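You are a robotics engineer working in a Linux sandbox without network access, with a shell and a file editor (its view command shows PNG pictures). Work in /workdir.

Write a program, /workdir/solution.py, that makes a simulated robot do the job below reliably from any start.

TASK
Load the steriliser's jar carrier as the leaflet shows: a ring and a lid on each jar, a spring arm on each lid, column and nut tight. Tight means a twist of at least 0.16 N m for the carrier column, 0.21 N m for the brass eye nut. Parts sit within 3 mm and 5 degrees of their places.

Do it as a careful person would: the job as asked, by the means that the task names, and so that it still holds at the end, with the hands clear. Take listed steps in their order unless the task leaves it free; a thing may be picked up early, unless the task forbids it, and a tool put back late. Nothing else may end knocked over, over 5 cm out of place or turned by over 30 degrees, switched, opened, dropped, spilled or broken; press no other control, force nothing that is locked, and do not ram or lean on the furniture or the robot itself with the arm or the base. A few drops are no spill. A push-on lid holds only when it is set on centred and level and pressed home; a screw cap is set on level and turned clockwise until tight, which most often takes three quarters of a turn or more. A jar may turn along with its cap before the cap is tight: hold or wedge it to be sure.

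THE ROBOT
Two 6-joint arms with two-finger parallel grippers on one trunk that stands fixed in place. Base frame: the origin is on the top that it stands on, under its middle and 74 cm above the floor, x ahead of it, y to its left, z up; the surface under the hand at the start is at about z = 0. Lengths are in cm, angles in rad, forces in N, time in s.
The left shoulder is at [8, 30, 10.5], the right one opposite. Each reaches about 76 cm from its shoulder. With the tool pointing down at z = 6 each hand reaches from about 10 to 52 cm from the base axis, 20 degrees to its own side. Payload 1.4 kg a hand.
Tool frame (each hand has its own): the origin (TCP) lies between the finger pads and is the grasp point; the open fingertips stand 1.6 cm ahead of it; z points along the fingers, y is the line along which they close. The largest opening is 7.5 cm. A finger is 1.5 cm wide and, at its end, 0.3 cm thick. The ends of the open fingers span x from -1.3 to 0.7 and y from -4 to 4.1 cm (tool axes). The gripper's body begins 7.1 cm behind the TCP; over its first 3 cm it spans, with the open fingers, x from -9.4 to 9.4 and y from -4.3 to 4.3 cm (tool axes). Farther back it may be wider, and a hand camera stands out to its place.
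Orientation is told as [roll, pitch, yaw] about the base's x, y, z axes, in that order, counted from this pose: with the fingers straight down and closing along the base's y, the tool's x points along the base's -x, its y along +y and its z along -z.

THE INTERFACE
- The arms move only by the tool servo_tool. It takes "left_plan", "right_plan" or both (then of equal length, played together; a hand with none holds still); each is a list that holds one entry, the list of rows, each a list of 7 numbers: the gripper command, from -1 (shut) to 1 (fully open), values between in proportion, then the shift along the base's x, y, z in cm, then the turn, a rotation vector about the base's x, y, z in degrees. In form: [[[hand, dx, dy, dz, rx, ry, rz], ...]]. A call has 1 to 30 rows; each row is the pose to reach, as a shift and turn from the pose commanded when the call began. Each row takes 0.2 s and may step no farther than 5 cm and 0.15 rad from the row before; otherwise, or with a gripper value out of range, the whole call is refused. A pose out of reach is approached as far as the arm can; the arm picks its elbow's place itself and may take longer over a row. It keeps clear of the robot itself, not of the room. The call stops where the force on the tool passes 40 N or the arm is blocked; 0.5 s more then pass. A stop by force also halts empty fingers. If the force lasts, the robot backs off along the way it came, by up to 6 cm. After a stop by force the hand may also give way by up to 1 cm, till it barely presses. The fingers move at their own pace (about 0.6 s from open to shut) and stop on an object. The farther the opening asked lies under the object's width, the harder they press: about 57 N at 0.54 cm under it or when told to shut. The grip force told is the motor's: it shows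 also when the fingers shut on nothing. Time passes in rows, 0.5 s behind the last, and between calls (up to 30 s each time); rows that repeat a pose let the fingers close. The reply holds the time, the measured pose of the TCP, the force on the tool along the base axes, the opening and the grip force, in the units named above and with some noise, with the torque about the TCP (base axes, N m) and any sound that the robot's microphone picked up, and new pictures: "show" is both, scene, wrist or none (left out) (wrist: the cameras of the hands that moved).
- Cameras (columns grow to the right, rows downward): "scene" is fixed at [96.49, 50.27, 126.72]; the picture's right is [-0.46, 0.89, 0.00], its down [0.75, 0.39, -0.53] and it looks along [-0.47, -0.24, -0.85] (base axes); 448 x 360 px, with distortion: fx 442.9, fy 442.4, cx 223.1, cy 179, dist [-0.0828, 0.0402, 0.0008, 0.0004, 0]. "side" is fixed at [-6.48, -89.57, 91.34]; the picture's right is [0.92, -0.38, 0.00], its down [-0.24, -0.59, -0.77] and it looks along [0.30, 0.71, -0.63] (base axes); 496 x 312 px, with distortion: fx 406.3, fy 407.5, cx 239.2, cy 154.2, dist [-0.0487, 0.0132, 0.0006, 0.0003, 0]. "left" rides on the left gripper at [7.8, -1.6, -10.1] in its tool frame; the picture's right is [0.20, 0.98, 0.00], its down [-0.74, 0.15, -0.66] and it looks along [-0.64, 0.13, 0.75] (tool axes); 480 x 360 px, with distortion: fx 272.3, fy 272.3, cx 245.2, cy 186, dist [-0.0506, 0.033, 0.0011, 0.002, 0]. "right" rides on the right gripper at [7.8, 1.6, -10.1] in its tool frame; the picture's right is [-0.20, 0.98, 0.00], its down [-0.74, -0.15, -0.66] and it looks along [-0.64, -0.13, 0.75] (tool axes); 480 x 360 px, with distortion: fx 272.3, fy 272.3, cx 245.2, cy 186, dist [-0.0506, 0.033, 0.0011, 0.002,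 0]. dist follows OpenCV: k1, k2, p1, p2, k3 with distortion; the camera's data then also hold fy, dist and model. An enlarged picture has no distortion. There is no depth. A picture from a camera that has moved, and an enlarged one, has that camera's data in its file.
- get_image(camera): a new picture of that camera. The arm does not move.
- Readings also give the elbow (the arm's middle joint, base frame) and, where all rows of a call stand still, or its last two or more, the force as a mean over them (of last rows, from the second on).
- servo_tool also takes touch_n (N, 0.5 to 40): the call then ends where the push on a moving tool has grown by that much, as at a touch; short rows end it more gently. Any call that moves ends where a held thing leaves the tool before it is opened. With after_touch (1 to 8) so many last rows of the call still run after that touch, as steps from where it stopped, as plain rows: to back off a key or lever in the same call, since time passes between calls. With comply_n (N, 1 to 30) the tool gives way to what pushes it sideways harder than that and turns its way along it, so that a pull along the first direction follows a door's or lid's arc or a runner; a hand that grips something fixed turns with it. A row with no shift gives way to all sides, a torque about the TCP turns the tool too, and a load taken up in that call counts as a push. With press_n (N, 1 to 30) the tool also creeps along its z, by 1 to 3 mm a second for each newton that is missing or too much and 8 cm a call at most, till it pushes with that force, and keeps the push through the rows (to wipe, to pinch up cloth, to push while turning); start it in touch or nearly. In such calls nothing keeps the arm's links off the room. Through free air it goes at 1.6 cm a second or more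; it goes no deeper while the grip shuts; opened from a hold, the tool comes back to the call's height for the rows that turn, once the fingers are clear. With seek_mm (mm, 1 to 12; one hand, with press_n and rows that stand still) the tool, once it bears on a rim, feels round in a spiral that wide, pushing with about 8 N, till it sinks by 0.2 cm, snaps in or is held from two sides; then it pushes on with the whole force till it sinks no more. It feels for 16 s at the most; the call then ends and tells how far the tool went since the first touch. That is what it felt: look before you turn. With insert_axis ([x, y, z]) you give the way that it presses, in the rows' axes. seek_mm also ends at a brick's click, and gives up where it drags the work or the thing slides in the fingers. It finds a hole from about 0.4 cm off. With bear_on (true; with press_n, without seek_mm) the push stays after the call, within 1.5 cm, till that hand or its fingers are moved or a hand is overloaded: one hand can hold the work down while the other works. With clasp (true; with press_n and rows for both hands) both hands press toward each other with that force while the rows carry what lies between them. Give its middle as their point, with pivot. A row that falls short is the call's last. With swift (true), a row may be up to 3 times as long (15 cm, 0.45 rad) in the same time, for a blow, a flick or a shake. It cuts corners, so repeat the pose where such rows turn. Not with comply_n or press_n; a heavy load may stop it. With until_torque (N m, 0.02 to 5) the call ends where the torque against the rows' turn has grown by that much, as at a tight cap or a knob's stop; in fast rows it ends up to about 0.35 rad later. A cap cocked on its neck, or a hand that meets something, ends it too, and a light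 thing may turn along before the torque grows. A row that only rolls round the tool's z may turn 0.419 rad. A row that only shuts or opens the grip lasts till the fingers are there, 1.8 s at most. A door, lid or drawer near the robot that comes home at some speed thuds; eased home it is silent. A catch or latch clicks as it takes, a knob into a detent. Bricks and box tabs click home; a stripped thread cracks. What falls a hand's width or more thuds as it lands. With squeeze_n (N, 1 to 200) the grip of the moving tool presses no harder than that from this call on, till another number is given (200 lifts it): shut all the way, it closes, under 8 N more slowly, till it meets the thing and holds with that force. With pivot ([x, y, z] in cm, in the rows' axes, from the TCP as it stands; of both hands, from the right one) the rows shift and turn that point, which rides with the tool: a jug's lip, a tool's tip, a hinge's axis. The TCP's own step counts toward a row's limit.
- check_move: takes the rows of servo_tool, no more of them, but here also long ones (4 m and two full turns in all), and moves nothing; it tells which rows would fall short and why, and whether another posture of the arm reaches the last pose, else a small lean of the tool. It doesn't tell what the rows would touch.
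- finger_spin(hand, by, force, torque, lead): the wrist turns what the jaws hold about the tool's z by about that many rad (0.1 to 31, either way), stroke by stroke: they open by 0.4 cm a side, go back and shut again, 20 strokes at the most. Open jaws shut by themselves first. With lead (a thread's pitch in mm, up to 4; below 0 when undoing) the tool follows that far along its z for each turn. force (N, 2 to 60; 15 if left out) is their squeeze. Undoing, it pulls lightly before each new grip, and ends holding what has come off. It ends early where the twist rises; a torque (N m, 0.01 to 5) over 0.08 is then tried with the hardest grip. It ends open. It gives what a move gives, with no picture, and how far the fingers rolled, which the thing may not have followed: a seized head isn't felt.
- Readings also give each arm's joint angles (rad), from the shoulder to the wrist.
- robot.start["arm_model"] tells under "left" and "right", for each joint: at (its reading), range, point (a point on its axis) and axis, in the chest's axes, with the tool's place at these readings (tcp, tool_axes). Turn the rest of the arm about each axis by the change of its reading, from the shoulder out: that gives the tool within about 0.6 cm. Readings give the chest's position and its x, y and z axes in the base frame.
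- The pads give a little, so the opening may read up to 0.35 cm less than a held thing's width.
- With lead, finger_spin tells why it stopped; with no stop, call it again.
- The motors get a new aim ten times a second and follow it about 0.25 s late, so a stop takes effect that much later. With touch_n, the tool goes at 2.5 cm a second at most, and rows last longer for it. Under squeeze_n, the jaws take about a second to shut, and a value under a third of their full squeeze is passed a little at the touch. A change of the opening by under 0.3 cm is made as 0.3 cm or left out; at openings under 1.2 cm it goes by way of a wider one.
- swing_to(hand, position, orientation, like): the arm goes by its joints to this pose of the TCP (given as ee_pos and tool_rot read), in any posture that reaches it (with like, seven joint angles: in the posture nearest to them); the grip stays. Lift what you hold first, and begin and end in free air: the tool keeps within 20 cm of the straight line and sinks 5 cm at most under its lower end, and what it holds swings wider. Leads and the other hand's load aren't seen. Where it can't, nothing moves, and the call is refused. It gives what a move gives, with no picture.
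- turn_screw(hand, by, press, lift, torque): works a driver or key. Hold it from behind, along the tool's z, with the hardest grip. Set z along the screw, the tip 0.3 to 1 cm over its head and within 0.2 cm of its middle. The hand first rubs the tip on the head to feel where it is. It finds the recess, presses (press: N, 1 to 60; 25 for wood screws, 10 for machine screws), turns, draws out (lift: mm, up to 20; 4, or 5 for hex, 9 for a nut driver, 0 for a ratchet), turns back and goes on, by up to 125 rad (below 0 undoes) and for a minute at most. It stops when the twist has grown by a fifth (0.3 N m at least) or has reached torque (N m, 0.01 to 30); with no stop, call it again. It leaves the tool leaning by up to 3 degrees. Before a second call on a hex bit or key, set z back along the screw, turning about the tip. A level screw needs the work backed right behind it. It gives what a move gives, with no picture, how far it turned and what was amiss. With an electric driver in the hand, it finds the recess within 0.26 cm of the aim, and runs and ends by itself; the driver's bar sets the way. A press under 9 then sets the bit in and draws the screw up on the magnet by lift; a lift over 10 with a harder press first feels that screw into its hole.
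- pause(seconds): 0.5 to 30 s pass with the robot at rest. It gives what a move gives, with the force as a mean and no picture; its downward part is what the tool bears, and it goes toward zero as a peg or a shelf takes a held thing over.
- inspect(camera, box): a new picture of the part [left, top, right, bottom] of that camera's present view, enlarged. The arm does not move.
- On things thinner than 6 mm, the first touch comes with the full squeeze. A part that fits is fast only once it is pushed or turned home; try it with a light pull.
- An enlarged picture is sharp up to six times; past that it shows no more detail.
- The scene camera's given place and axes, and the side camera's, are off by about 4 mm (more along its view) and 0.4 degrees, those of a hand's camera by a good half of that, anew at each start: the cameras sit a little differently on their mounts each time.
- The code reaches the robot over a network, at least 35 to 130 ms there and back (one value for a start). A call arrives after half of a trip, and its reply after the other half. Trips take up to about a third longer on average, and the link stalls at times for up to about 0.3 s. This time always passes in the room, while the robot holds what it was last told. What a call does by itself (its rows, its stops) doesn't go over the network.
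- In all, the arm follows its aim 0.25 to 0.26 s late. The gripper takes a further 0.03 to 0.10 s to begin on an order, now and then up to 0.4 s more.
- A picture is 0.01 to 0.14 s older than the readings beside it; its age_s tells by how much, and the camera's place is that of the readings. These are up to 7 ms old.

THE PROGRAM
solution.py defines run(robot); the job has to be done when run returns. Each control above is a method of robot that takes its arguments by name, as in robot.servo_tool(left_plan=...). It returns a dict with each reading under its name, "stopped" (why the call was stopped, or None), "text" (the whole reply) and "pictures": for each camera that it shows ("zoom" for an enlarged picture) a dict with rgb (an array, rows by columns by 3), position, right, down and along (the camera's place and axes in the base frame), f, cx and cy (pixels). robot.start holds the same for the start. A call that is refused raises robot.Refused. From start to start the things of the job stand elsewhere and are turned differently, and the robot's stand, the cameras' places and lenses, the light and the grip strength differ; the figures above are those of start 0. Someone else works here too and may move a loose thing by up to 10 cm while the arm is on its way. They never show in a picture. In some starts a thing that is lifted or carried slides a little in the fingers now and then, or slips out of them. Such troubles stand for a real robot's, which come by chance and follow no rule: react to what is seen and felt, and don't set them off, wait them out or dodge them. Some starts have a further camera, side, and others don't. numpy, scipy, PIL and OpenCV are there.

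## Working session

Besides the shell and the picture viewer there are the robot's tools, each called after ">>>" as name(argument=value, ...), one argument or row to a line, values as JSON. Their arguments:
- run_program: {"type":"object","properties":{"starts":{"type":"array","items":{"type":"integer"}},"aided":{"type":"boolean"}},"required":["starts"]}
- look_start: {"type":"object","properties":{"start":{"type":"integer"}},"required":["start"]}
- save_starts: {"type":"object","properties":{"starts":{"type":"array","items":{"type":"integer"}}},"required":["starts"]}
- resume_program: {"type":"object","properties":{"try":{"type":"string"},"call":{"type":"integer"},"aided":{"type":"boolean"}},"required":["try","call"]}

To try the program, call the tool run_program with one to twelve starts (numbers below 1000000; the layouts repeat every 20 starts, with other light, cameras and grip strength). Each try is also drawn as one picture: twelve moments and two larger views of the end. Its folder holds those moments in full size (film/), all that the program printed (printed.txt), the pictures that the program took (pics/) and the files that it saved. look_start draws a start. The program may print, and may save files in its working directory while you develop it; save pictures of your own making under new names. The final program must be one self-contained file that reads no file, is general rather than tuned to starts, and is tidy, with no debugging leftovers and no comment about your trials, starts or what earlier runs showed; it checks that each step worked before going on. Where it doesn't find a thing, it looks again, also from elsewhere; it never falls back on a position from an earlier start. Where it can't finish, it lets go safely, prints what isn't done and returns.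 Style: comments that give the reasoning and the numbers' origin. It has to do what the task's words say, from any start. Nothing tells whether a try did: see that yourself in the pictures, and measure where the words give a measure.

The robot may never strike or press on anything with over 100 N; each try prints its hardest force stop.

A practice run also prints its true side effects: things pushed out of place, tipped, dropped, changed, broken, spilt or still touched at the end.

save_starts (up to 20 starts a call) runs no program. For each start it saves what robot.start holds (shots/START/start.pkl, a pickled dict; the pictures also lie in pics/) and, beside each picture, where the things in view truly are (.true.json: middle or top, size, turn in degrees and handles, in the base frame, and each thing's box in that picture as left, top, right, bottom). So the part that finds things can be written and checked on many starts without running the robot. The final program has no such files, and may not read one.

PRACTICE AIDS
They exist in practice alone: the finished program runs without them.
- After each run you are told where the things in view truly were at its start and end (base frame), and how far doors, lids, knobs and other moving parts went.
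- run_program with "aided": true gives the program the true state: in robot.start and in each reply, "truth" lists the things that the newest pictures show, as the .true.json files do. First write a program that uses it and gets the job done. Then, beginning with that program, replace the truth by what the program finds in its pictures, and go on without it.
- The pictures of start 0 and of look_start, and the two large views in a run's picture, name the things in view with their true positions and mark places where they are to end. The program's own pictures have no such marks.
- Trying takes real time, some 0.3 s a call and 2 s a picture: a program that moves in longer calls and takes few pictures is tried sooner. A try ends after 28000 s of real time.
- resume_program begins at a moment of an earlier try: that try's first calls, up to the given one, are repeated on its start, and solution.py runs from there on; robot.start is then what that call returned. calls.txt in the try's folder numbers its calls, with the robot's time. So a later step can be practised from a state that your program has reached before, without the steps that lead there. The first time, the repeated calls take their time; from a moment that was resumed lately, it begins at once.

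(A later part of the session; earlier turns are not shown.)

```bash
cd /workdir; cat src/k_job.py
```

```text
# ---------------------------------------------------------------- the job

# Where to aim next (cm) when a part has come down on the rim; a stud catches within about 1 mm.
FEELERS = [np.zeros(3)] * 2 + [size * heading(angle * DEG) for size, angles in
                               ((0.1, (0, 180, 90, 270)), (0.17, (45, 225, 135, 315))) for angle in angles]
# The twist (N m) that the joints' friction can feign, with a margin: at rest, where the aims lie
# in the middle of their friction bands, and on the move, where the last joint's 0.15 and the others' add.
FEIGNED_TWIST = 0.14, 0.38
WIDE = 3.0  # how much wider than a screwed part the fingers open: on their way back they stray by up to 1 cm


class Job(Scout):
    """Loads the carrier in the leaflet's order. The plate lies out of the right arm's reach,
    so the left hand puts everything on, and the right one brings what is too far for it."""

    def __init__(self, robot):
        super().__init__(robot)
        self.missed = []  # the tool's poses at which the fingers have missed a part

    # -- planning

    def best_goal(self, arm, part, grip, goals, rise, slack=0.0):
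        """Of the poses that goals(grip) offers for a part, the least awkward one, with its cost."""
        poses, costs = goals(grip)
        costs = costs + self.room.awkwardness(arm, poses @ grip, part, part.width + 1.2, rise, slack)
        return (costs.min(), poses[costs.argmin()]) if len(poses) else (np.inf, None)

    def best_grip(self, arm, part, goals, rise=2.5):
        """The grip with which an arm can best take a part to one of the goals, with its cost."""
        best = np.inf, None
        if not part.grips():
            return best
        costs, grips = map(np.array, zip(*part.grips()))
        tools = part.pose @ grips
        costs += self.room.awkwardness(arm, tools, part, part.width + part.spare) + self.random.uniform(0, 0.1, len(costs))
        for missed in self.missed:
            costs += 2 * (norm(place_all(tools, HAND[:, :3]) - place(missed, HAND[:, :3])).max(1) < 6)
        for i in np.argsort(costs):
            if costs[i] >= best[0] - 0.2:
                break
            cost = costs[i] + self.best_goal(arm, part, grips[i], goals, rise)[0]
            best = (cost, grips[i]) if cost < best[0] else best
        return best

    def spots(self, arm, part, size):
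        """Clear, level places for a part that suit both this arm and the left one, with their costs."""
        ground = self.room.ground
        points = ground.points[::3, ::3].reshape(-1, 3)
        points = points + np.outer(ground.height(points), Z)
        gaps = np.min([-ground.at(ground.to_clear, points), np.abs(ground.at(ground.to_mat, points))]
                      + [other.distance(points + 0.5 * Z) - 1.5 for other in self.room.parts if other is not part], 0)
        own, left = (norm(flat(points - each.foot)) for each in (arm, self.left))
        # The arms work best 25 to 38 cm from their feet, and away from the robot's pole.
        drawbacks = np.array([left - 38, own - 42, 25 - left, 25 - own, 22 - norm(points), size + 4 - gaps])
        # The mats have pegs of their own colour, which the map doesn't show.
        costs = np.maximum(drawbacks, 0).sum(0) / 4 + norm(points - part.middle) / 40 + 1.5 * (points[:, 2] > 0)
        chosen = []
        for i in np.argsort(costs):
            if gaps[i] > size + 1 and left[i] < 46 and all(norm(points[i] - points[j]) > 4 for j in chosen):
                chosen.append(i)
                if len(chosen) == 14:
                    break
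        return points[chosen], costs[chosen]

    def standing_goals(self, arm, part):
        points, costs = self.spots(arm, part, part.radius)
        totter = part.totter if part.lies else 0.0
        poses = np.array([frame(point + Z * part.base * np.sin(totter)) @ spin for point in points for spin in spins(24)])

        def goals(grip):
            # Whatever tilt the part makes good by itself keeps the hand that much farther from the table.
            tilt = frame(rotation=rot(unit(cross(grip[:3, 2], -Z)) * totter))
            return poses.reshape(-1, 4, 4) @ tilt, np.repeat(costs, 24)
        return goals

    def lying_goals(self, arm, part):
        """Ways to lay a part down again so that one of the hands can then stand it up."""
        points, costs = self.spots(arm, part, part.height / 2)
        level = along(part.pose, unit(flat(part.axis)), part.radius * Z - unit(flat(part.axis)) * part.height / 2)
        poses = np.array([frame(point) @ spin @ level for point in points for spin in spins(24)]).reshape(-1, 4, 4)
        grips = [grip for cost, grip in part.grips() if cost == 0 and 0.62 < -grip[2, 2] < 0.73]  # 45 and 50 degrees
        then = np.min([self.room.awkwardness(each, poses @ grip, part, part.width + part.spare)
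                       for each in self.arms for grip in grips], 0)
        good = np.isfinite(then)
        return lambda grip: (poses[good], (np.repeat(costs, 24) + 2 * then)[good])

    # -- taking and leaving

    def approach(self, arm, part, tool):
        """Bring the open fingers round a part, looking on the way; tells whether they have got there.

        The robot's own guard may hold the hand back, or a finger may come down on something."""
        arm.line(tool(part.clear), step=1)
        arm.settle(tool(part.clear), within=0.2, tries=2)
        if norm(arm.tip - tool(part.clear)[:3, 3]) > 1:
            return False
        self.observe(arm, part, 0.2, 0.04)
        arm.line(tool(0.7), step=0.5)
        sink = 0.0
        for _ in range(4):
            # Friction leaves a stretched arm some millimetres high or low; aiming lower presses with a few newtons at most.
            arm.edge_to(shifted(tool(0), -sink * Z), free=False)
            off = arm.tip - tool(0)[:3, 3]
            if norm(off) > 1.5 or (norm(flat(off)) < 0.2 and -0.3 < off[2] < 0.13):  # a little too deep does no harm
                break
            sink = np.clip(sink + 0.7 * (off[2] - np.clip(off[2], -0.25, 0.05)), -0.5, 0.6)
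        return norm(off) < 0.9

    def take(self, arm, part, grip):
        """Take a part with this grip, unless a look from near by, or an obstacle, calls for another."""
        self.make_way(arm)
        opening, planned = part.width + part.spare, part.pose
        arm.open_to(opening)
        # A fit may spin a part about its axis, which is nothing to the fingers.
        tool = lambda back: drawn_back(along(planned, part.axis, part.pose[:3, 3]) @ grip, back)
        if not self.gets_to(arm, *(tool(back) for back in (6, 4.5, part.clear))):
            return self.missed.append(tool(0))
        self.examine(arm, part)
        if (between(part.axis, planned[:3, 2]) > 20 * DEG
                or np.isinf(self.room.awkwardness(arm, tool(0)[None], part, opening, slack=0.15)[0])):
            return
        if not self.approach(arm, part, tool):
            self.withdraw(arm, opening)
            return self.missed.append(tool(0))
        arm.open_to(0, 3, squeeze_n=part.squeeze)
        if abs(arm.width - part.width) > min(0.6, 0.45 * part.width):
            self.missed.append(tool(0))
            self.withdraw(arm, opening)
            raise Lost(part)
        # Closing has drawn the part into the middle between the fingers.
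        hold = inverse(arm.pose) @ part.pose
        arm.held, arm.hold = part, shifted(hold, Y * (inverse(grip)[1, 3] - hold[1, 3]))
        # At the end of its reach the arm can only lift a part by drawing it in as well.
        lifts = (shifted(arm.pose, 2.3 * Z + inward * unit(flat(arm.foot - arm.tip))) for inward in (0, 0.7, 1.5))
        arm.line(next((lift for lift in lifts if arm.straight([lift]) is not None), arm.pose), step=0.6)
        self.observe_held(arm)

    def withdraw(self, arm, width):
        """Open, and leave along the fingers; where that is too high for the arm, partly to the side."""
        arm.follow([arm.q], free=False)
        arm.open_to(width, 3)
        for back, aside in ((4, 0), (3, 0), (2, 3), (2, -3), (1, 3), (1, -3)):
            lifted = drawn_back(arm.pose, back, 0.5)
            path = arm.straight([lifted, lifted @ frame(-aside * X)], 0.8)
            if path is not None:
                arm.follow(path, free=False)
                return

    def release(self, arm):
        part = arm.let_go()
        self.withdraw(arm, part.width + min(part.spare - 0.5, 1.4))
        return part

    def set_down(self, arm, goals):
        part = arm.held
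        tool = lambda height: shifted(goal, Z * height) @ inverse(arm.hold)
        for _ in range(3):
            # The part never sits in the fingers just as planned, which may cost the last of the room.
            hold, (cost, goal) = arm.hold, self.best_goal(arm, part, inverse(arm.hold), goals, 2.5, slack=1.2)
            if not np.isfinite(cost):
                raise Failed(f"there is no place to set the {part.name} down")
            self.go(arm, tool(2.4), tool(1.5))
            self.observe_held(arm)
            if alike(hold, arm.hold):
                break
        arm.line(tool(0.7), step=0.5)
        arm.edge_to(tool(0.3), twist=2.0, free=False)
        arm.line(tool(-0.1), step=0.15, free=False, push=(0, 1))
        part.pose = arm.pose @ arm.hold
        # The mats' pegs and bars are a centimetre high.
        if self.room.ground.height(part.middle) and part.middle[2] - type(part)(goal).middle[2] > 0.7:
            self.room.parts.append(Holder(part))
            arm.line(tool(2.4), step=0.5, free=False)
            raise Failed(f"something lies where the {part.name} was to be set down")
        self.release(arm)
        if not part.lies:
            part.pose = along(part.pose, Z, flat(goal[:3, 3]) + Z * self.room.ground.height(goal[:3, 3]))
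        self.examine(arm, part)

    def bring(self, part):
        """Stand a part where the left hand can take it well, or lay it so that it can be stood up."""
        for make_goals in (self.standing_goals, self.lying_goals)[:1 + part.lies]:
            options = [(arm, make_goals(arm, part)) for arm in self.arms]
            (cost, grip), arm, goals = min(((self.best_grip(arm, part, goals), arm, goals) for arm, goals in options),
                                           key=lambda option: option[0][0])
            if np.isfinite(cost):
                self.take(arm, part, grip)
                if arm.held:
                    self.set_down(arm, goals)
                return True
        return False

    # -- putting on

    def line_up(self, arm, seat):
        """Hold the part just over its seat and look at both, until neither turns out to be elsewhere."""
        height = 1.4 if seat.kind is Ring else seat.rim + 1.2
        aside = frame(-1.6 * X * isinstance(seat.under, Stud))  # straight over the stud, the part would hide it
        near = lambda grip, poses: (poses, norm(poses[:, :3, 0] - (arm.pose @ arm.hold)[:3, 0])
                                    * (norm(flat(arm.tip - seat.pose[:3, 3])) < 4))
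        for _ in range(4):
            cost, goal = self.best_goal(arm, arm.held, inverse(arm.hold), lambda grip: near(grip, seat.poses(grip)),
                                        height, slack=0.2)
            if not np.isfinite(cost):
                return False
            tool, before = shifted(goal, Z * height) @ inverse(arm.hold) @ aside, (seat.pose, arm.hold)
            if norm(tool[:3, 3] - arm.tip) > 1 or norm(rotvec(tool @ inverse(arm.pose))) > 0.15:
                self.go(arm, shifted(tool, 0.6 * Z), tool)
            arm.line(tool, step=0.4)
            self.observe_seat(arm, seat)
            if self.observe_held(arm) and all(map(alike, before, (seat.pose, arm.hold))):
                return True
        return False

    def lower(self, arm, seat):
        """Lower the held part into its seat. It creeps, since the joints stick and slip by a millimetre or two."""
        part = arm.held
        for feeler in FEELERS:
            if not self.line_up(arm, seat):
                return False
            home, foot = seat.home(arm.pose @ arm.hold), arm.hold[:3, 3]
            tool = lambda height: shifted(home, feeler + Z * height) @ inverse(arm.hold)
            height = lambda: place(arm.pose, foot)[2] - home[2, 3]
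            for above in (1.0, 0.7, 0.4, 0.2, 0.05)[not isinstance(seat.under, Stud):]:
                arm.edge_to(tool(seat.rim + above), foot, part.twist, free=above > 0.3)
            arm.edge_to(tool(seat.rim - 0.5), foot, part.twist, free=False, push=(0, 1))
            if height() < seat.rim - 0.15:
                arm.line(shifted(arm.pose, Z * (part.thread - 0.05 - height())), step=0.25, free=False, push=(0, 1.5))
                if height() < part.thread + min(0.35, seat.rim / 2):
                    return True
            arm.line(shifted(arm.pose, Z * (seat.rim + 1.2 - height())), step=0.4, free=False)
        return False

    def hook(self, arm, seat):
        """Dip the ring's free side round the neck and draw it against it, which centres it for its short fall."""
        if not self.line_up(arm, seat):
            return False
        grip = inverse(arm.hold)
        pinch = unit(flat(place(grip, 1.1 * Z)))
        direction = bearing((arm.pose @ arm.hold)[:3, :3] @ pinch)
        for gap, above in ((0.3, 1.1), (0.3, 0.7), (0.2, 0.4), (0.1, 0.25), (-0.05, 0.2), (-0.2, 0.2)):
            arm.edge_to(seat.hooked(grip, direction, gap, above) @ grip, place(arm.hold, -Ring.hole * pinch), 1.5,
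                        free=gap > 0.15)
        return True

    def nudge(self, seat, ring):
        """Push a ring that hangs askew on the neck from its low side until the finger meets the jar.

        The ring then touches the neck there, so its high side is free to drop."""
        arm = self.left
        self.make_way(arm)
        low = unit(flat(seat.off(ring) + Ring.radius * ring.axis))
        # The fingers stand as round a lid, but reach half a centimetre below the shoulder.
        beside = Lid(frame(seat.pose[:3, 3] - 0.7 * Z + flat(seat.off(ring)) / 2))
        ways = list(itertools.product((90, -90), (0, 12, -12, 24, -24), (0, 15, -15, 30, -30)))
        tools = np.array([beside.pose @ beside.grip(bearing(low) + (side + turn) * DEG, lean * DEG) for side, turn, lean in ways])
        costs = self.room.awkwardness(arm, tools, ring, OPENING) + np.abs(ways) @ [0, 0.05, 0.02]
        if np.isinf(costs.min()):
            raise Failed("the hand cannot get at a ring that hangs askew")
        tool = tools[costs.argmin()]
        arm.open_to(OPENING)
        self.go(arm, *(drawn_back(tool, back) for back in (4, 2.5)))
        arm.line(tool, step=0.6, free=False)
        tool = shifted(tool, -flat(seat.off(ring)) / 2)
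        arm.line(tool, step=0.3, free=False)
        arm.open_to(Jar.width + 1.2, 2)
        inward = -tool[:3, 1] * np.sign(tool[:3, 1] @ low)
        for way in (0.4, 0.65, 0.8, 0):
            arm.edge_to(shifted(tool, way * inward), free=False)
        self.withdraw(arm, OPENING)
        ring.pose = seat.home(ring.pose)
        self.check(seat, ring)

    # -- screwing

    def stroke(self, arm, seat):
        """Tool poses, 10 degrees apart, along the longest clockwise turn that the hand can make round a part."""
        part, runs = seat.part, []
        for lean in (0, 10, 20):
            tools = shifted(seat.pose, Z * part.thread / 2) @ spins(36)[::-1] @ part.grip(0, lean * DEG)
            # The wrist's last joint cannot turn right round, so the circle is cut where it is farthest out.
            tools = np.roll(tools, -np.abs(arm.postures(tools)[:, 5]).argmax(), 0)
            good = (arm.leeway(tools) > 0.15) & (self.room.clearance(arm, tools, hand_balls(part.width + WIDE), part) > 0)
            runs += [tools[list(run)] for ok, run in itertools.groupby(range(36), lambda i: good[i]) if ok]
            run = max(runs, key=len, default=[])
            if len(run) >= 8:
                return run[max(len(run) - 18, 0) // 2:][:18]
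        raise Failed(f"the hand has no room to turn the {part.name}")

    def screw(self, seat):
        """Turn the part that sits on its thread clockwise, stroke by stroke, until it is tight."""
        arm, part, seated = self.left, seat.part, False
        opening = part.width + WIDE
        self.make_way(arm)
        arm.open_to(opening)
        first = self.stroke(arm, seat)[0]
        self.go(arm, *(drawn_back(first, back) for back in (4.5, 3.3, 2)))
        arm.line(drawn_back(first, part.clear), step=0.5)
        arm.settle(drawn_back(first, part.clear), within=0.2, tries=2)
        for _ in range(20):
            before = self.plate.pose
            self.observe_plate(arm)
            seated = seated or self.turned_along(before)
            tools = self.stroke(arm, seat)
            arm.line(tools[0], step=0.5)
            if norm(arm.tip - tools[0][:3, 3]) > 1.5:
                self.withdraw(arm, opening)
                raise Failed(f"the fingers did not get round the {part.name}")
            arm.settle(tools[0], within=0.08)
            # At 15 N the fingers slip at about 0.27 N m, which spares the thread on the way down.
            arm.open_to(0, 3, squeeze_n=50 if seated else 15)
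            if abs(arm.width - part.width) > 0.55:
                self.withdraw(arm, opening)
                self.search(self.plate)
                self.loaded.remove(part)
                seat.part = None
                raise Lost(part)
            if seated and self.tighten(arm, part):
                self.withdraw(arm, opening)
                return
            seated = seated or self.run_down(arm, tools)
            arm.follow([arm.q], free=False)
            arm.open_to(opening, 2)
            arm.line(*tools[norm(tools[:, :3, 0] - arm.pose[:3, 0]).argmin()::-1], step=2.6)
        raise Failed(f"the {part.name} did not come tight")

    def turned_along(self, before):
        return rotvec(self.plate.pose @ inverse(before))[2] < -3 * DEG

    @staticmethod
    def run_down(arm, tools):
        """One stroke; tells whether the part has met its seat. Running freely it takes under 0.1 N m.

        The light plate tends to turn along from then on, so the hand bears down and goes 20 degrees at a time."""
        push = 4
        for i in range(1, len(tools), 2):
            arm.line(*tools[i:i + 2], step=2.0, free=False, push=(push * (i > 1), push))
            if arm.torque[2] > 0.16:
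                return True
        return False

    def tighten(self, arm, part):
        """Turn on in steps of 8 degrees; tells whether the twist has surely passed what is asked.

        The column comes to a hard stop, which shows as a sudden twist. The nut bends the spring and so
        tightens gradually, which shows in the readings at rest. The hand bears down meanwhile:
        the plate then turns along only at some 0.6 N m, which is tight as well."""
        push, start, stops, firm = 15, self.plate.pose, 0, 0
        for _ in range(8):
            arm.follow([arm.q] * 3, free=False, push=(0, push))
            goal = turned(arm.pose, rot(-Z * 8 * DEG), self.plate.middle)
            limit = part.tight + FEIGNED_TWIST[1] - arm.torque[2]
            arm.line(goal, step=0.25, free=False, push=(push, push), until_torque=float(max(limit, 0.2)))
            stops += "torque" in str(arm.reply["stopped"])
            firm += arm.torque[2] > part.tight + FEIGNED_TWIST[0]
            self.observe_plate(arm)
            if stops == 2 or stops + firm >= 3 or self.turned_along(start):
                return True
        return False

    # -- the steps

    def loose(self, kind):
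        """The parts of a kind that are not on yet, the nearest first."""
        parts = [part for part in self.room.parts if isinstance(part, kind) and part not in self.loaded]
        return sorted(parts, key=lambda part: norm(flat(part.middle - self.left.foot)))

    def check(self, seat, part):
        """Look whether a part sits in its seat; if so, it goes with the plate from now on."""
        self.observe_plate(self.left)
        self.examine(self.left, part)
        if seat.holds(part):
            part.pose = seat.home(part.pose)
            seat.part = part
            self.loaded.append(part)

    def pick(self, seat):
        """Take a part for a seat with the left hand, or else bring one to where that can be done."""
        arm = self.left
        if self.room.unknown or not self.loose(seat.kind):
            self.survey()
        # One that has come down on the carrier is in the way of the others, most of all on this very seat.
        parts = sorted(self.loose(seat.kind), key=lambda part: norm(flat(part.middle - self.plate.middle)) > Plate.radius)
        parts = [part for part in parts if norm(flat(seat.off(part))) < 4] or parts
        for part in parts:
            if seat.holds(part):
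                self.look_down(arm, part)
                return self.check(seat, part)
            if seat.kind is Ring and norm(flat(seat.off(part))) < 1.1:
                return self.nudge(seat, part)
            if not part.lies:
                cost, grip = self.best_grip(arm, part, lambda grip: (seat.poses(grip), 0.0), seat.rim + 1.2)
                if cost < 5:
                    return self.take(arm, part, grip)
        # If none can be got at, a neighbour has to make room.
        neighbours = sorted((other for other in self.loose(KINDS) if other not in parts
                             and any(part.distance(other.middle) < other.radius + 6 for part in parts)),
                            key=lambda other: parts[0].distance(other.middle) - other.radius)
        if not any(self.bring(part) for part in parts + neighbours):
            self.room.daring += 0.7
            raise Failed(f"no hand can get the {seat.kind.name} to its place")

    def put(self, seat):
        arm = self.left
        if (self.hook if seat.kind is Ring else self.lower)(arm, seat):
            part = self.release(arm)
            part.pose = seat.home(part.pose)
            self.check(seat, part)
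        else:
            self.set_down(arm, self.standing_goals(arm, arm.held))

    def fill(self, seat):
        """Go on from whatever state a mishap leaves, until the seat has its part."""
        failures, mishap, self.missed, self.room.daring = 0, None, [], 0.0
        for _ in range(30):
            try:
                if mishap is not None:
                    print(mishap)
                    self.search(mishap.part) if isinstance(mishap, Lost) else self.empty_hands()
                    mishap = None
                if seat.part is not None:
                    if seat.part.thread:
                        self.screw(seat)
                    return seat.part
                (self.put if isinstance(self.left.held, seat.kind) else self.pick)(seat)
            except Failed as failure:
                mishap, failures = failure, failures + (not isinstance(failure, Lost))
                if failures > 5:
                    raise
        raise Failed(f"the {seat.kind.name} could not be put on")

    def empty_hands(self):
        for arm in self.arms:
            if arm.held:
                self.set_down(arm, self.standing_goals(arm, arm.held))

    def load(self):
        """The heights are the parts' own, stacked: plate, jar's shoulder, ring, lid, spring's hub."""
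        plate = self.plate
        shoulder = PLATE_TOP + Jar.shoulder
        lid_top = shoulder + Ring.height + Lid.height
        stud_top = PLATE_TOP + Column.height
        self.room.parts += [Holder(part) for part in self.loose((Ring, Spring))]
        self.fill(Seat(plate, Column, PLATE_TOP * Z, Plate.height - PLATE_TOP))
        # The far cups come first: the hand leans in from the arm's side.
        cups = sorted(Plate.cups, key=lambda cup: -norm(flat(place(plate.pose, cup) - self.left.foot)))
        tops = [self.fill(Seat(plate, Jar, cup, Plate.height - PLATE_TOP)) for cup in cups]
        for kind, height in ((Ring, shoulder), (Lid, shoulder + Ring.height)):
            tops = [self.fill(Seat(plate, kind, flat(cup) + Z * height, PLATE_TOP + Jar.height - height, top))
                    for cup, top in zip(cups, tops)]
        stud = Stud(plate.pose @ frame((stud_top - Stud.height) * Z))
        self.loaded.append(stud)
        seats = [Seat(plate, kind, Z * height, stud_top - height, stud)
                 for kind, height in ((Spring, lid_top), (Nut, lid_top + Spring.height))]
        spring, _ = map(self.fill, seats)
        # The nut may have dragged the spring round with it.
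        self.look_down(self.left, spring)
        self.observe_plate(self.left)
        if not (self.observe(self.left, spring) and seats[0].holds(spring)):
            raise Failed("the spring's arms are not seen on the lids")
```

```bash
cd /workdir; cat src/e_parts.py src/f_fit.py
```

```text
# ---------------------------------------------------------------- the parts

def edges(points, tangents, first, second, crease):
    """Samples of a shape's edges: point, tangent, the normals of the two faces, and whether it
    shows anywhere (a crease) or only on the outline."""
    columns = np.broadcast_arrays(*(np.asarray(a, float) for a in (points, tangents, first, second)))
    table = np.concatenate(columns, -1).reshape(-1, 12)
    return np.c_[table, np.full(len(table), crease)]


def rim(radius, height, first, second, crease=False, count=48):
    """A round edge between two faces, whose normals are given as (outward, upward)."""
    out = circle(1, 0, count)
    return edges(out * radius + Z * height, cross(Z, out),
                 out * first[0] + Z * first[1], out * second[0] + Z * second[1], crease)


def wall(radius, low, high, rows, sides=48, crease=False):
    """The upright edges of a prism; with many sides, the outline of a cylinder."""
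    out = circle(1, 0, sides)
    heights = np.linspace(low, high, 2 * rows + 1)[1::2, None, None]
    half = rot(Z * np.pi / sides)
    return edges(out * radius + Z * heights, Z, out @ half, out @ half.T, crease)


def bar(start, end, first, second, count, crease=False):
    start, end = np.array(start, float), np.array(end, float)
    return edges(np.linspace(start, end, 2 * count + 1)[1::2], unit(end - start), first, second, crease)


def moved(table, pose):
    vectors = table[:, :12].reshape(-1, 4, 3) @ pose[:3, :3].T
    vectors[:, 0] += pose[:3, 3]
    return np.c_[vectors.reshape(-1, 12), table[:, 12]]


def repeated(table, times):
    return np.concatenate([moved(table, frame(rotation=rot(Z * 2 * np.pi * i / times))) for i in range(times)])


OUT, IN, UP, UNDER = (1, 0), (-1, 0), (0, 1), (0, -1)


class Part:
    """A thing on the table. Its pose has the origin in the middle of its foot and z along its axis.

    The sizes were measured in enlarged pictures."""
    name, radius, height = "", 0.0, 0.0
    weight = 0.0  # N, from how far the wrist sags under it
    tint = (0, 0, 0)  # the mix of log red, green and blue that is higher inside the outline than round it
    outline = details = np.empty((0, 13))
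    core = (0, 0, 0)  # a cylinder (radius, from, to) inside it that may hide its own edges
    count, level = 1, 0.0  # how many there are, and how high over the table their colour shows best
    slope = 0.15  # how far (rad) it may rest off the tilts that attitudes() lists, as on the edge of a mat
    sure = 0.22  # its edges agree at least this well with a picture of it, and half as well with bare ground
    # How it is taken: across this width with this force, the fingertips reaching down to
    # `tips` above its foot, and the pads' middle, `inset` behind the tips, on its axis.
    width = squeeze = tips = inset = 0.0
    spare = 2.2  # how much wider the fingers open
    clear = 2.0  # drawn back this far, they are not yet beside it
    azimuths = range(0, 360, 15)  # the hand's directions round it, in degrees
    offsets = (0.0,)  # how far the TCP lies beside its axis, along the line of closing
    waists = ()  # where along it it is taken if it lies on its side, the best first
    totter = 0.0  # from this tilt it rights itself when it is stood up: well under its tipping angle
    base = 0.0  # the radius of what it then stands on
    thread = tight = 0.0  # how far over its seat its thread takes hold, and the twist (N m) that is asked for
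    twist = 0.7  # how much a radian about its axis counts, in cm

    def __init__(self, pose):
        self.pose = pose
        self.proven = False  # whether it has been seen from near by

    @property
    def solids(self):
        """Cylinders (radius, from, to) that contain it."""
        return [(self.radius, 0, self.height)]

    @property
    def middle(self):
        return place(self.pose, Z * self.height / 2)

    @property
    def bulk(self):
        """The middle of its main body."""
        return place(self.pose, Z * np.mean(self.solids[0][1:]))

    @property
    def bottom(self):
        return place(self.pose, np.r_[self.outline, self.details][:, :3])[:, 2].min()

    @property
    def axis(self):
        return self.pose[:3, 2]

    @property
    def hull(self):
        return np.concatenate([circle(radius, height, 12) for radius, *ends in self.solids for height in ends])

    @property
    def surround(self):
        """Points that frame it with a margin of 1.2 cm."""
        offsets = place(self.pose, self.hull) - self.middle
        return self.middle + offsets + 1.2 * unit(offsets)

    @property
    def range(self):
        """Points round all that it may cover, however it is turned about its main body."""
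        return self.bulk + circle(norm(place(self.pose, self.hull) - self.bulk).max() + 0.5, 0, 12)

    def distance(self, points):
        local, gaps = place(inverse(self.pose), points), []
        for radius, low, high in self.solids:
            beyond = np.stack([norm(local[..., :2]) - radius, np.abs(local[..., 2] - (low + high) / 2) - (high - low) / 2], -1)
            gaps.append(norm(np.maximum(beyond, 0)) + np.minimum(beyond.max(-1), 0))
        return np.min(gaps, 0)

    @staticmethod
    def coloured(red, yellow, light):
        """Whether pixels have its colour, given as log(R / G), log(G / B) and log brightness, against the plate's grey.

        The limits lie halfway to the colours of the table (0.3, 0.35) and of the mats (-0.22, -0.15)."""
        raise NotImplementedError

    @classmethod
    def covers(cls, x, y):
        """Its shape from above."""
        return np.hypot(x, y) < cls.radius - 0.2

    @classmethod
    def attitudes(cls):
        """How it may stand: level, or with one side on the edge of a mat; or it lies."""
        tilts = [(0, 1), (14, 6)] + [(90, 12)] * bool(cls.waists)
        return [rot(heading(2 * np.pi * i / count) * tilt * DEG) for tilt, count in tilts for i in range(count)]

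    @property
    def lies(self):
        return self.axis[2] < 0.7

    @staticmethod
    def tool_at(height, azimuth, lean):
        """The tool leans about the line along which the fingers close, so that they still meet the part squarely."""
        return frame(Z * height, rot(Z * azimuth) @ rot(-Y * lean) @ DOWN)

    def grip(self, azimuth, lean, offset=0.0):
        # A fingertip is 1.4 cm wide, so its corner dips by 0.7 cm times the sine of the lean.
        height = self.tips + self.inset * np.cos(lean) + 0.7 * np.sin(lean)
        return self.tool_at(height, azimuth, lean) @ frame([0, offset, self.inset - 1.6])

    def grips(self):
        """The ways to take it: what speaks against each, and the tool's pose in the part's axes."""
        if not self.lies:
            return [(lean / 25 + (lean / 40) ** 2, self.grip(azimuth * DEG, lean * DEG, offset))
                    for lean in range(0, 51, 10) for azimuth in self.azimuths for offset in self.offsets]
        # The tips reach 0.9 cm past a lying part's axis; less where a finger would meet the table or a mat's edge.
        down = bearing(-Z @ self.pose[:3, :3])
        return [(abs(roll) / 30 + rank / 2 + 6 * (0.9 - past) ** 2,
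                 self.tool_at(waist, down + roll * DEG + np.pi * (lean < 0), lean * DEG) @ frame((past - 1.6) * Z))
                for rank, waist in enumerate(self.waists) for roll in (0, 12, -12, 24, -24) for past in (0.9, 0.6, 0.3)
                for size in (40, 45, 50, 55, 60, 75, 90, 105, 120, 135) for lean in (size, -size)]


class Plate(Part):
    name, radius, height, tint, sure = "carrier base", 10.0, 2.0, (-1, 0, 1), 0.28
    cups = np.array([[4.55, 4.55, PLATE_TOP], [-4.55, 4.55, PLATE_TOP], [-4.55, -4.55, PLATE_TOP], [4.55, -4.55, PLATE_TOP]])
    outline = rim(radius, PLATE_TOP, OUT, UP, True, 96)


class Jar(Part):
    name, radius, height, weight, tint = "jar", 2.7, 7.0, 1.2, (1, -1, 0)
    width, squeeze, tips, inset, waists = 5.4, 25, 3.3, 1.4, (4.6,)
    shoulder, neck, clear = 6.0, 2.0, 3.3
    solids = [(radius, 0, shoulder), (neck, shoulder, height)]
    # The outline is the filling's. From over 60 degrees above, its wall hides behind the mirroring glass.
    outline = np.r_[rim(2.33, 0.5, (0.87, -0.5), UNDER), wall(2.33, 0.5, 4.8, 10), rim(2.33, 4.8, (0.87, -0.5), UP)]
    details = np.r_[rim(2.7, 0.23, OUT, UNDER), wall(2.7, 0, shoulder, 14), rim(2.7, 6.08, OUT, UP),
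                    rim(2.04, 6.97, OUT, UP), wall(2.04, shoulder, 7.0, 3)]
    count, level = 4, 3.3

    @staticmethod
    def coloured(red, yellow, light):
        return red - yellow > 0.35


class Ring(Part):
    name, radius, height, tint = "ring", 2.8, 0.3, (1.0, 0, -0.7)
    width, squeeze, tips, inset, spare, sure = 0.7, 12, -0.15, 0.5, 1.3, 0.45
    hole = 2.1
    offsets = (2.42, -2.42)  # it is taken by its wall, so that it stays round and level
    outline = np.r_[rim(2.8, 0, OUT, UNDER), rim(2.8, 0.3, OUT, UP), rim(2.1, 0, IN, UNDER), rim(2.1, 0.3, IN, UP)]
    count, level = 4, 1.8

    @staticmethod
    def coloured(red, yellow, light):
        return (red > 0.44) & (yellow > 0.3) & (yellow - red < 0.2)

    @classmethod
    def covers(cls, x, y):
        return np.abs(np.hypot(x, y) - 2.45) < 0.35


class Holder(Part):
    """What a part lies ready on: two bars under a ring, a peg under the spring.

    The fingertips may brush it, so it counts a little lower than it is."""
    radius = 3.6

    def __init__(self, part):
        super().__init__(frame(flat(part.middle)))
        self.height = min(part.pose[2, 3], part.level) - 0.3


class Lid(Part):
    name, radius, height, weight, tint = "lid", 2.7, 1.3, 0.3, (-1.5, 3, -1.5)
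    width, squeeze, tips, inset = 5.4, 15, 0.1, 0.45
    outline = np.r_[rim(2.7, 0, OUT, UNDER), rim(2.7, 1.08, OUT, UP)]
    details = np.r_[rim(2.13, 0.8, OUT, UP, True), rim(2.27, 0, OUT, UNDER), rim(1.31, 1.22, OUT, UP, True, 24)]
    count, level = 4, 1.5

    @staticmethod
    def coloured(red, yellow, light):
        return (yellow - red > 0.16) & (red < 0.08)


class Spring(Part):
    name, radius, height, weight, tint = "spring", 7.45, 1.4, 0.5, (0, -0.4, -0.6)
    width, squeeze, tips, inset, twist = 2.8, 30, 0.45, 0.5, 6.0
    azimuths = [angle for angle in Part.azimuths if 30 <= angle % 90 <= 60]  # the camera looks between two arms
    solids = [(radius, 0, 0.28), (1.4, 0, height)]
    outline = repeated(np.r_[bar((1.9, 0.56, 0.28), (5.4, 0.56, 0.28), Y, Z, 8),
                             bar((1.9, -0.56, 0.28), (5.4, -0.56, 0.28), -Y, Z, 8),
                             bar((1.9, 0.56, 0), (5.4, 0.56, 0), Y, -Z, 8),
                             bar((1.9, -0.56, 0), (5.4, -0.56, 0), -Y, -Z, 8),
                             moved(np.r_[rim(1.07, 0.28, OUT, UP, count=18), rim(1.07, 0, OUT, UNDER, count=18)],
                                   frame(6.4 * X))], 4)
    details = np.r_[rim(1.4, 1.4, OUT, UP, True, 32), rim(0.44, 1.4, IN, UP, True, 16)]
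    level = 1.3

    @staticmethod
    def coloured(red, yellow, light):
        return (np.hypot(red - 0.04, yellow) < 0.14) & (light < -0.4)

    @classmethod
    def covers(cls, x, y):
        return (np.minimum(np.abs(x), np.abs(y)) < 0.7) & (np.hypot(x, y) < cls.radius)

    @classmethod
    def attitudes(cls):
        return [rot(Z * angle * DEG) for angle in range(0, 90, 9)]


class Column(Part):
    name, radius, height, weight = "column", 1.45, 10.6, 2.0
    width, squeeze, tips, inset, spare, waists = 2.85, 35, 4.0, 1.4, 1.7, (5.2, 3.4, 1.4)
    thread, tight, sure, clear = 0.3, 0.16, 0.45, 3.3
    body = 6.6
    solids, core = [(radius, 0, body), (0.4, body, height)], (1.2, 0.05, body - 0.05)
    details = np.r_[wall(1.443, 0, body, 14, 6, True),
                    repeated(bar((1.25, -0.72, 0), (1.25, 0.72, 0), X, -Z, 5, True), 6),
                    repeated(bar((1.25, -0.72, body), (1.25, 0.72, body), X, Z, 5, True), 6),
                    wall(0.39, body + 0.8, 10.5, 10), rim(0.3, 10.6, OUT, UP, True, 12)]
    level = 1.9

    @staticmethod
    def coloured(red, yellow, light):
        return (np.hypot(red - 0.02, yellow - 0.02) < 0.12) & (light > -0.7)

    @classmethod
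    def covers(cls, x, y):
        return (np.abs(x) < cls.body / 2) & (np.abs(y) < 1.25)

    @classmethod
    def attitudes(cls):
        return [rot(Z * angle * DEG) @ rot(Y * np.pi / 2) @ rot(Z * spin * DEG)
                for angle in range(0, 360, 15) for spin in (0, 30)] + [np.eye(3), rot(Z * 30 * DEG)]


class ColumnTop(Part):
    """All that shows grey of a standing column: its sides mirror the table."""
    radius, coloured = Column.radius, Column.coloured


class Stud(Part):
    """The top of the column's stud, which still shows when the carrier is loaded."""
    name, radius, height, sure = "column's stud", 0.39, 1.4, 0.4
    details = np.r_[wall(radius, 0, 1.3, 10), rim(0.3, height, OUT, UP, True, 16)]


class Nut(Part):
    name, radius, height, weight, tint = "eye nut", 1.45, 4.4, 0.8, (0, 1, -1)
    width, squeeze, tips, inset, spare, waists = 2.8, 30, 0.35, 0.8, 1.7, (1.25,)
    base, totter, thread, tight = 0.98, 12 * DEG, 0.3, 0.21
    solids, core = [(radius, 0, 3.4), (1.2, 3.4, height)], (1.3, 0.5, 1.85)
    sure, slope = 0.38, 0.04
    eye = moved(np.concatenate([rim(1.08 + 0.24 * np.cos(a), 0.24 * np.sin(a), heading(a - np.pi / 16),
                                    heading(a + np.pi / 16), count=32) for a in np.arange(16) * np.pi / 8]),
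                frame(3.12 * Z, rot(X * np.pi / 2)))
    outline = np.r_[rim(0.96, 0, OUT, UNDER, count=24), rim(1.4, 0.49, OUT, UNDER, count=32), wall(1.4, 0.49, 1.7, 5),
                    rim(1.4, 1.7, OUT, (0.6, 0.8), count=32), eye]
    details = np.r_[rim(0.96, 0, UNDER, UNDER, True, 24), rim(0.43, 0, UNDER, UNDER, True, 16),
                    rim(1.4, 0.49, UNDER, OUT, True, 32), rim(1.4, 1.7, (0.6, 0.8), OUT, True, 32)]
    level = 1.8

    @staticmethod
    def coloured(red, yellow, light):
        return (yellow > 0.55) & (yellow - red > 0.2)

    @classmethod
    def attitudes(cls):
        """It lies on its knurl, or has tipped 25 degrees farther onto its eye, or it stands."""
        return ([rot(Z * angle * DEG) @ rot(Y * tilt * DEG) @ rot(Z * spin * DEG) for angle in range(0, 360, 20)
                 for tilt, spin in ((90, 0), (90, 45), (90, 90), (90, 135), (115, 90))]
                + [rot(Z * angle * DEG) for angle in range(0, 180, 30)])


class Seat:
    """A part's place on the plate: where its foot belongs, and how much higher it rests if it misses."""

    def __init__(self, plate, kind, spot, rim_height, under=None):
        self.plate, self.kind, self.spot, self.rim, self.under = plate, kind, np.array(spot), rim_height, under
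        self.part = None
        self.shift = np.zeros(3)  # how far the part under it is from where the plate puts it

    @property
    def pose(self):
        """Level, with x toward a cup."""
        pose = self.plate.pose @ frame(self.spot, rot(Z * np.pi / 4))
        return along(pose, Z, pose[:3, 3] + self.shift)

    def home(self, pose):
        """The seated pose that is nearest to a part's."""
        return same_way(self.pose, pose) if self.kind is Spring else along(pose, Z, self.pose[:3, 3])

    def off(self, part):
        return part.middle - place(self.pose, Z * (part.height / 2 + part.thread))

    def holds(self, part):
        """Whether a part is down in its seat, which leaves it under 2 mm of play.

        One that has missed lies higher, and aslant or well to the side; the limits allow for the pictures' error."""
        off, turn = self.off(part), rotvec(part.pose @ inverse(self.home(part.pose)))
        return norm(flat(off)) < 0.45 and abs(off[2]) < 0.45 and norm(flat(turn)) < 5 * DEG and abs(turn[2]) < 3.5 * DEG

    def poses(self, grip):
        """The poses in which a part that is held with this grip may be put on."""
        if self.kind is Ring:
            return np.array([self.hooked(grip, direction * DEG) for direction in range(0, 360, 15)])
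        return self.pose @ spins(4 if self.kind is Spring else 24)

    def hooked(self, grip, direction, gap=0.3, above=0.2):
        """A ring's pose with its free side dipped round the jar's neck, `gap` off it.

        The inner finger does not fit between ring and neck and has to stay `above` the mouth.
        At 15 degrees the free side then hangs just over the shoulder."""
        pinch = unit(flat(place(grip, 1.1 * Z)))
        ring = frame(rotation=rot(Z * direction) @ rot(-Y * 15 * DEG) @ rot(-Z * bearing(pinch)))
        free_side = flat(place(ring, -Ring.hole * pinch + Z * Ring.height / 2))
        lowest = place(ring @ grip, list(itertools.product((-0.7, 0.7), (-0.7, 0.7), [1.6])))[:, 2].min()
        return shifted(ring, self.pose[:3, 3] - heading(direction) * (Jar.neck + gap) - free_side
                       + Z * (self.rim + above - lowest))


# ---------------------------------------------------------------- fitting a part's edges to pictures

FINE = 0.2, 0.15, 0.1, 0.06  # how far (cm) edges are sought, round by round, from a pose that is nearly right


def showing(kind, table, pose, view):
    """The samples of a part's shape that show in a view: whether the ground lies beyond them,
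    their places, their pixels, the outward normals there, and how long they look (0 to 1)."""
    ray = place(inverse(pose), view.pose[:3, 3]) - table[:, :3]
    first, second = np.sum(table[:, 6:9] * ray, 1) > 0, np.sum(table[:, 9:12] * ray, 1) > 0
    # Where each line of sight enters and leaves the part's solid core, counted from the sample toward the camera.
    radius, *ends = kind.core
    square, mixed = np.sum(ray[:, :2] ** 2, 1), np.sum(ray[:, :2] * table[:, :2], 1)
    half = np.sqrt(np.maximum(mixed ** 2 - square * (np.sum(table[:, :2] ** 2, 1) - radius ** 2), 0))
    low, high = np.sort((ends - table[:, 2:3]) / ray[:, 2:], 1).T
    enters, leaves = np.maximum((-mixed - half) / square, low), np.minimum((half - mixed) / square, high)
    index = np.nonzero(((first != second) | (first & second & (table[:, 12] > 0))) & (leaves <= np.maximum(enters, 0)))[0]
    table, tinted = moved(table[index], pose), (index < len(kind.outline)) & (leaves <= enters)[index]
    pixels = view.pixels(table[:, :3])
    across = cross(table[:, 3:6], unit(view.pose[:3, 3] - table[:, :3]))
    across *= np.where(np.sum(across * (table[:, 6:9] + table[:, 9:12]), 1) < 0, -1, 1)[:, None]
    normals = unit((across @ view.pose[:3, :3])[:, :2])
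    free = view.sees(pixels) if len(index) else []
    return tinted[free, None], table[free, :3], pixels[free], normals[free], norm(across[free])


def contrast(view, pixels, normals, blur, tint, tinted):
    """How well the picture has an edge across these places, from 0 to 1; 0.5 for a step of 12 %.

    The tinted ones must have more of the tint inside; for the others any change of colour counts."""
    if blur not in view.slopes:
        level = cv2.GaussianBlur(np.log(view.rgb.astype(np.float32) + 20), (0, 0), blur)
        view.slopes[blur] = [cv2.Sobel(level, cv2.CV_32F, *way, scale=blur / 3.2) for way in ((1, 0), (0, 1))]
    right, down = (view.sample(slope, pixels) for slope in view.slopes[blur])
    across = right * normals[..., :1] + down * normals[..., 1:]
    along = down * normals[..., :1] - right * normals[..., 1:]
    # Shadows and gloss change the brightness but hardly the hue, which therefore counts double.
    change = lambda slope: norm(2 * slope - 1.4 * slope.mean(-1, keepdims=True))
    step = np.where(tinted, -across @ tint - 0.7 * np.abs(along @ tint), change(across) - 0.7 * change(along))
    step = np.maximum(step, 0) * view.sees(pixels)
    return step / (step + 0.12)


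def fit_edges(kind, pose, views, doubt, reaches=(0.6, 0.4, 0.25, 0.15, 0.1, 0.06)):
    """Pull a part's pose onto the edges in the views; gives the pose and how well they agree (0 to 1).

    doubt tells how far it may be from the first pose: cm along and rad about x, y and z, through
    its middle. For a turn about its own axis the last of these holds, however it lies."""
    middle, anchor = frame(Z * kind.height / 2), pose
    axes = np.kron(np.eye(2), pose[:3, :3])
    firmness = axes.T / np.square(doubt) @ axes
    firmness[5, :] = firmness[:, 5] = np.eye(6)[5] / doubt[5] ** 2
    for reach in reaches:
        rows, misses, weights, score = [], [], [], np.zeros(2)
        centred = pose @ middle
        # Details lie close to each other and would be mistaken from afar.
        table = kind.outline if reach > 0.2 and len(kind.outline) else np.r_[kind.outline, kind.details]
        for view in views:
            tinted, points, pixels, normals, lengths = showing(kind, table, pose, view)
            if len(points) < 8:
                continue
            scale = view.focal[0] / norm(centred[:3, 3] - view.pose[:3, 3])  # pixels per cm
            span = max(reach * scale, 2.5)
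            offsets = np.linspace(-span, span, 21)
            places = pixels[:, None] + offsets[:, None] * normals[:, None]
            strength = contrast(view, places, normals[:, None], 1.2 if span < 12 else 2.0, kind.tint, tinted)
            peak = np.zeros_like(strength, bool)
            peak[:, 1:-1] = (strength[:, 1:-1] >= strength[:, :-2]) & (strength[:, 1:-1] > strength[:, 2:])
            rated = strength * peak * np.exp(-(offsets / span) ** 2)
            at = np.clip(rated.argmax(1), 1, 19)
            before, top, after = (strength[np.arange(len(at)), at + i] for i in (-1, 0, 1))
            found = offsets[at] + np.clip((after - before) / np.maximum(4 * top - 2 * before - 2 * after, 1e-6),
                                          -0.5, 0.5) * span / 10
            base = view.pixels(points)
            steps = [centred @ nudged(np.eye(4), step) @ inverse(centred) for step in 1e-4 * np.eye(6)]
            rows.append(np.stack([np.sum((view.pixels(place(step, points)) - base) * normals, 1)
                                  for step in steps], 1) / 1e-4 / scale)
            misses.append(found / scale)
            weights.append(lengths * (top * (rated.max(1) > 0)) ** 2)
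            score += [lengths @ strength[:, 10], lengths.sum()]
        if not rows:
            return pose, 0.0
        rows, misses, weights = np.concatenate(rows), np.concatenate(misses), np.concatenate(weights)
        back = inverse(centred) @ anchor @ middle
        back = np.r_[back[:3, 3], rotvec(back)]
        step, noise = np.zeros(6), 0.02 + 0.4 * reach
        for tolerance in (reach, 0.6 * reach, 0.35 * reach, 0.25 * reach):
            trust = weights / (1 + ((misses - rows @ step) / tolerance) ** 2) ** 2 / noise ** 2
            step = np.linalg.solve((rows.T * trust) @ rows + firmness, (rows.T * trust) @ misses + firmness @ back)
        pose = nudged(centred, step) @ inverse(middle)
        # Nothing lies deeper in the table than the calibration's error at arm's length.
        pose = shifted(pose, Z * max(-0.3 - kind(pose).bottom, 0))
    return pose, score[0] / score[1]


def agreement(kind, pose, view, blur=1.2):
    """How well a part's edges, at this pose as it is, agree with a view (0 to 1)."""
    tinted, _, pixels, normals, lengths = showing(kind, np.r_[kind.outline, kind.details], pose, view)
    if len(pixels) < 8:
        return 0.0
    return np.average(contrast(view, pixels[:, None], normals[:, None], blur, kind.tint, tinted)[:, 0], weights=lengths)


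def follow_plate(view, guess, reach, load=()):
    """The plate's pose from a calibrated view of what lies within this reach of a guess, however much is on it.

    The holes give it but for whole steps of their grid; its rim settles these, where the load doesn't hide it."""
    guess = along(guess, Z, flat(guess[:3, 3]))
    pixels = find_holes(view, guess[:3, 3], Plate.radius + reach)
    if len(pixels) < 10:
        return None
    for part in load:
        view.hide(place(part.pose, part.hull))
    spots = place(inverse(guess), view.at_height(pixels, PLATE_TOP))[:, :2] @ [1, 1j] / PITCH
    angles = np.arange(-45, 45, 0.25) * DEG
    cells = np.exp(-1j * angles)[:, None] * spots
    cells = np.stack([cells.real, cells.imag], -1)
    phases = np.exp(2j * np.pi * cells).sum(1)
    best = np.argmax(np.abs(phases).sum(1) - 3 * np.abs(angles))
    shift = np.angle(phases[best]) / (2 * np.pi)
    cells = cells[best] - shift
    on_grid = norm(cells - cells.round()) < 0.2
    if on_grid.sum() < 10:
        return None
    pixels, cells, found = pixels[on_grid], cells[on_grid].round(), []
    for middle in itertools.product(range(-10, 11), repeat=2):
        inside = np.abs(norm(cells - middle) * PITCH - 5.5) < 3.5
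        if inside.sum() >= max(10, 0.75 * len(cells)):
            pose = guess @ frame(rotation=rot(Z * angles[best])) @ frame([*(shift + middle) * PITCH, 0])
            # Most likely it has stayed where it was.
            found.append((agreement(Plate, pose, view, 2.0) - 0.05 * any(middle), pose, middle, inside))
    if not found:
        return None
    _, pose, middle, inside = max(found, key=lambda each: each[0])
    holes = np.c_[(cells - middle) * PITCH, np.full(len(cells), PLATE_TOP)]
    camera, misfit = fit_camera(view, holes[inside], pixels[inside], inverse(pose) @ view.pose, (0.3, 0.005))
    pose = view.pose @ inverse(camera)
    return pose if misfit < 3 and agreement(Plate, pose, view) > Plate.sure else None
```

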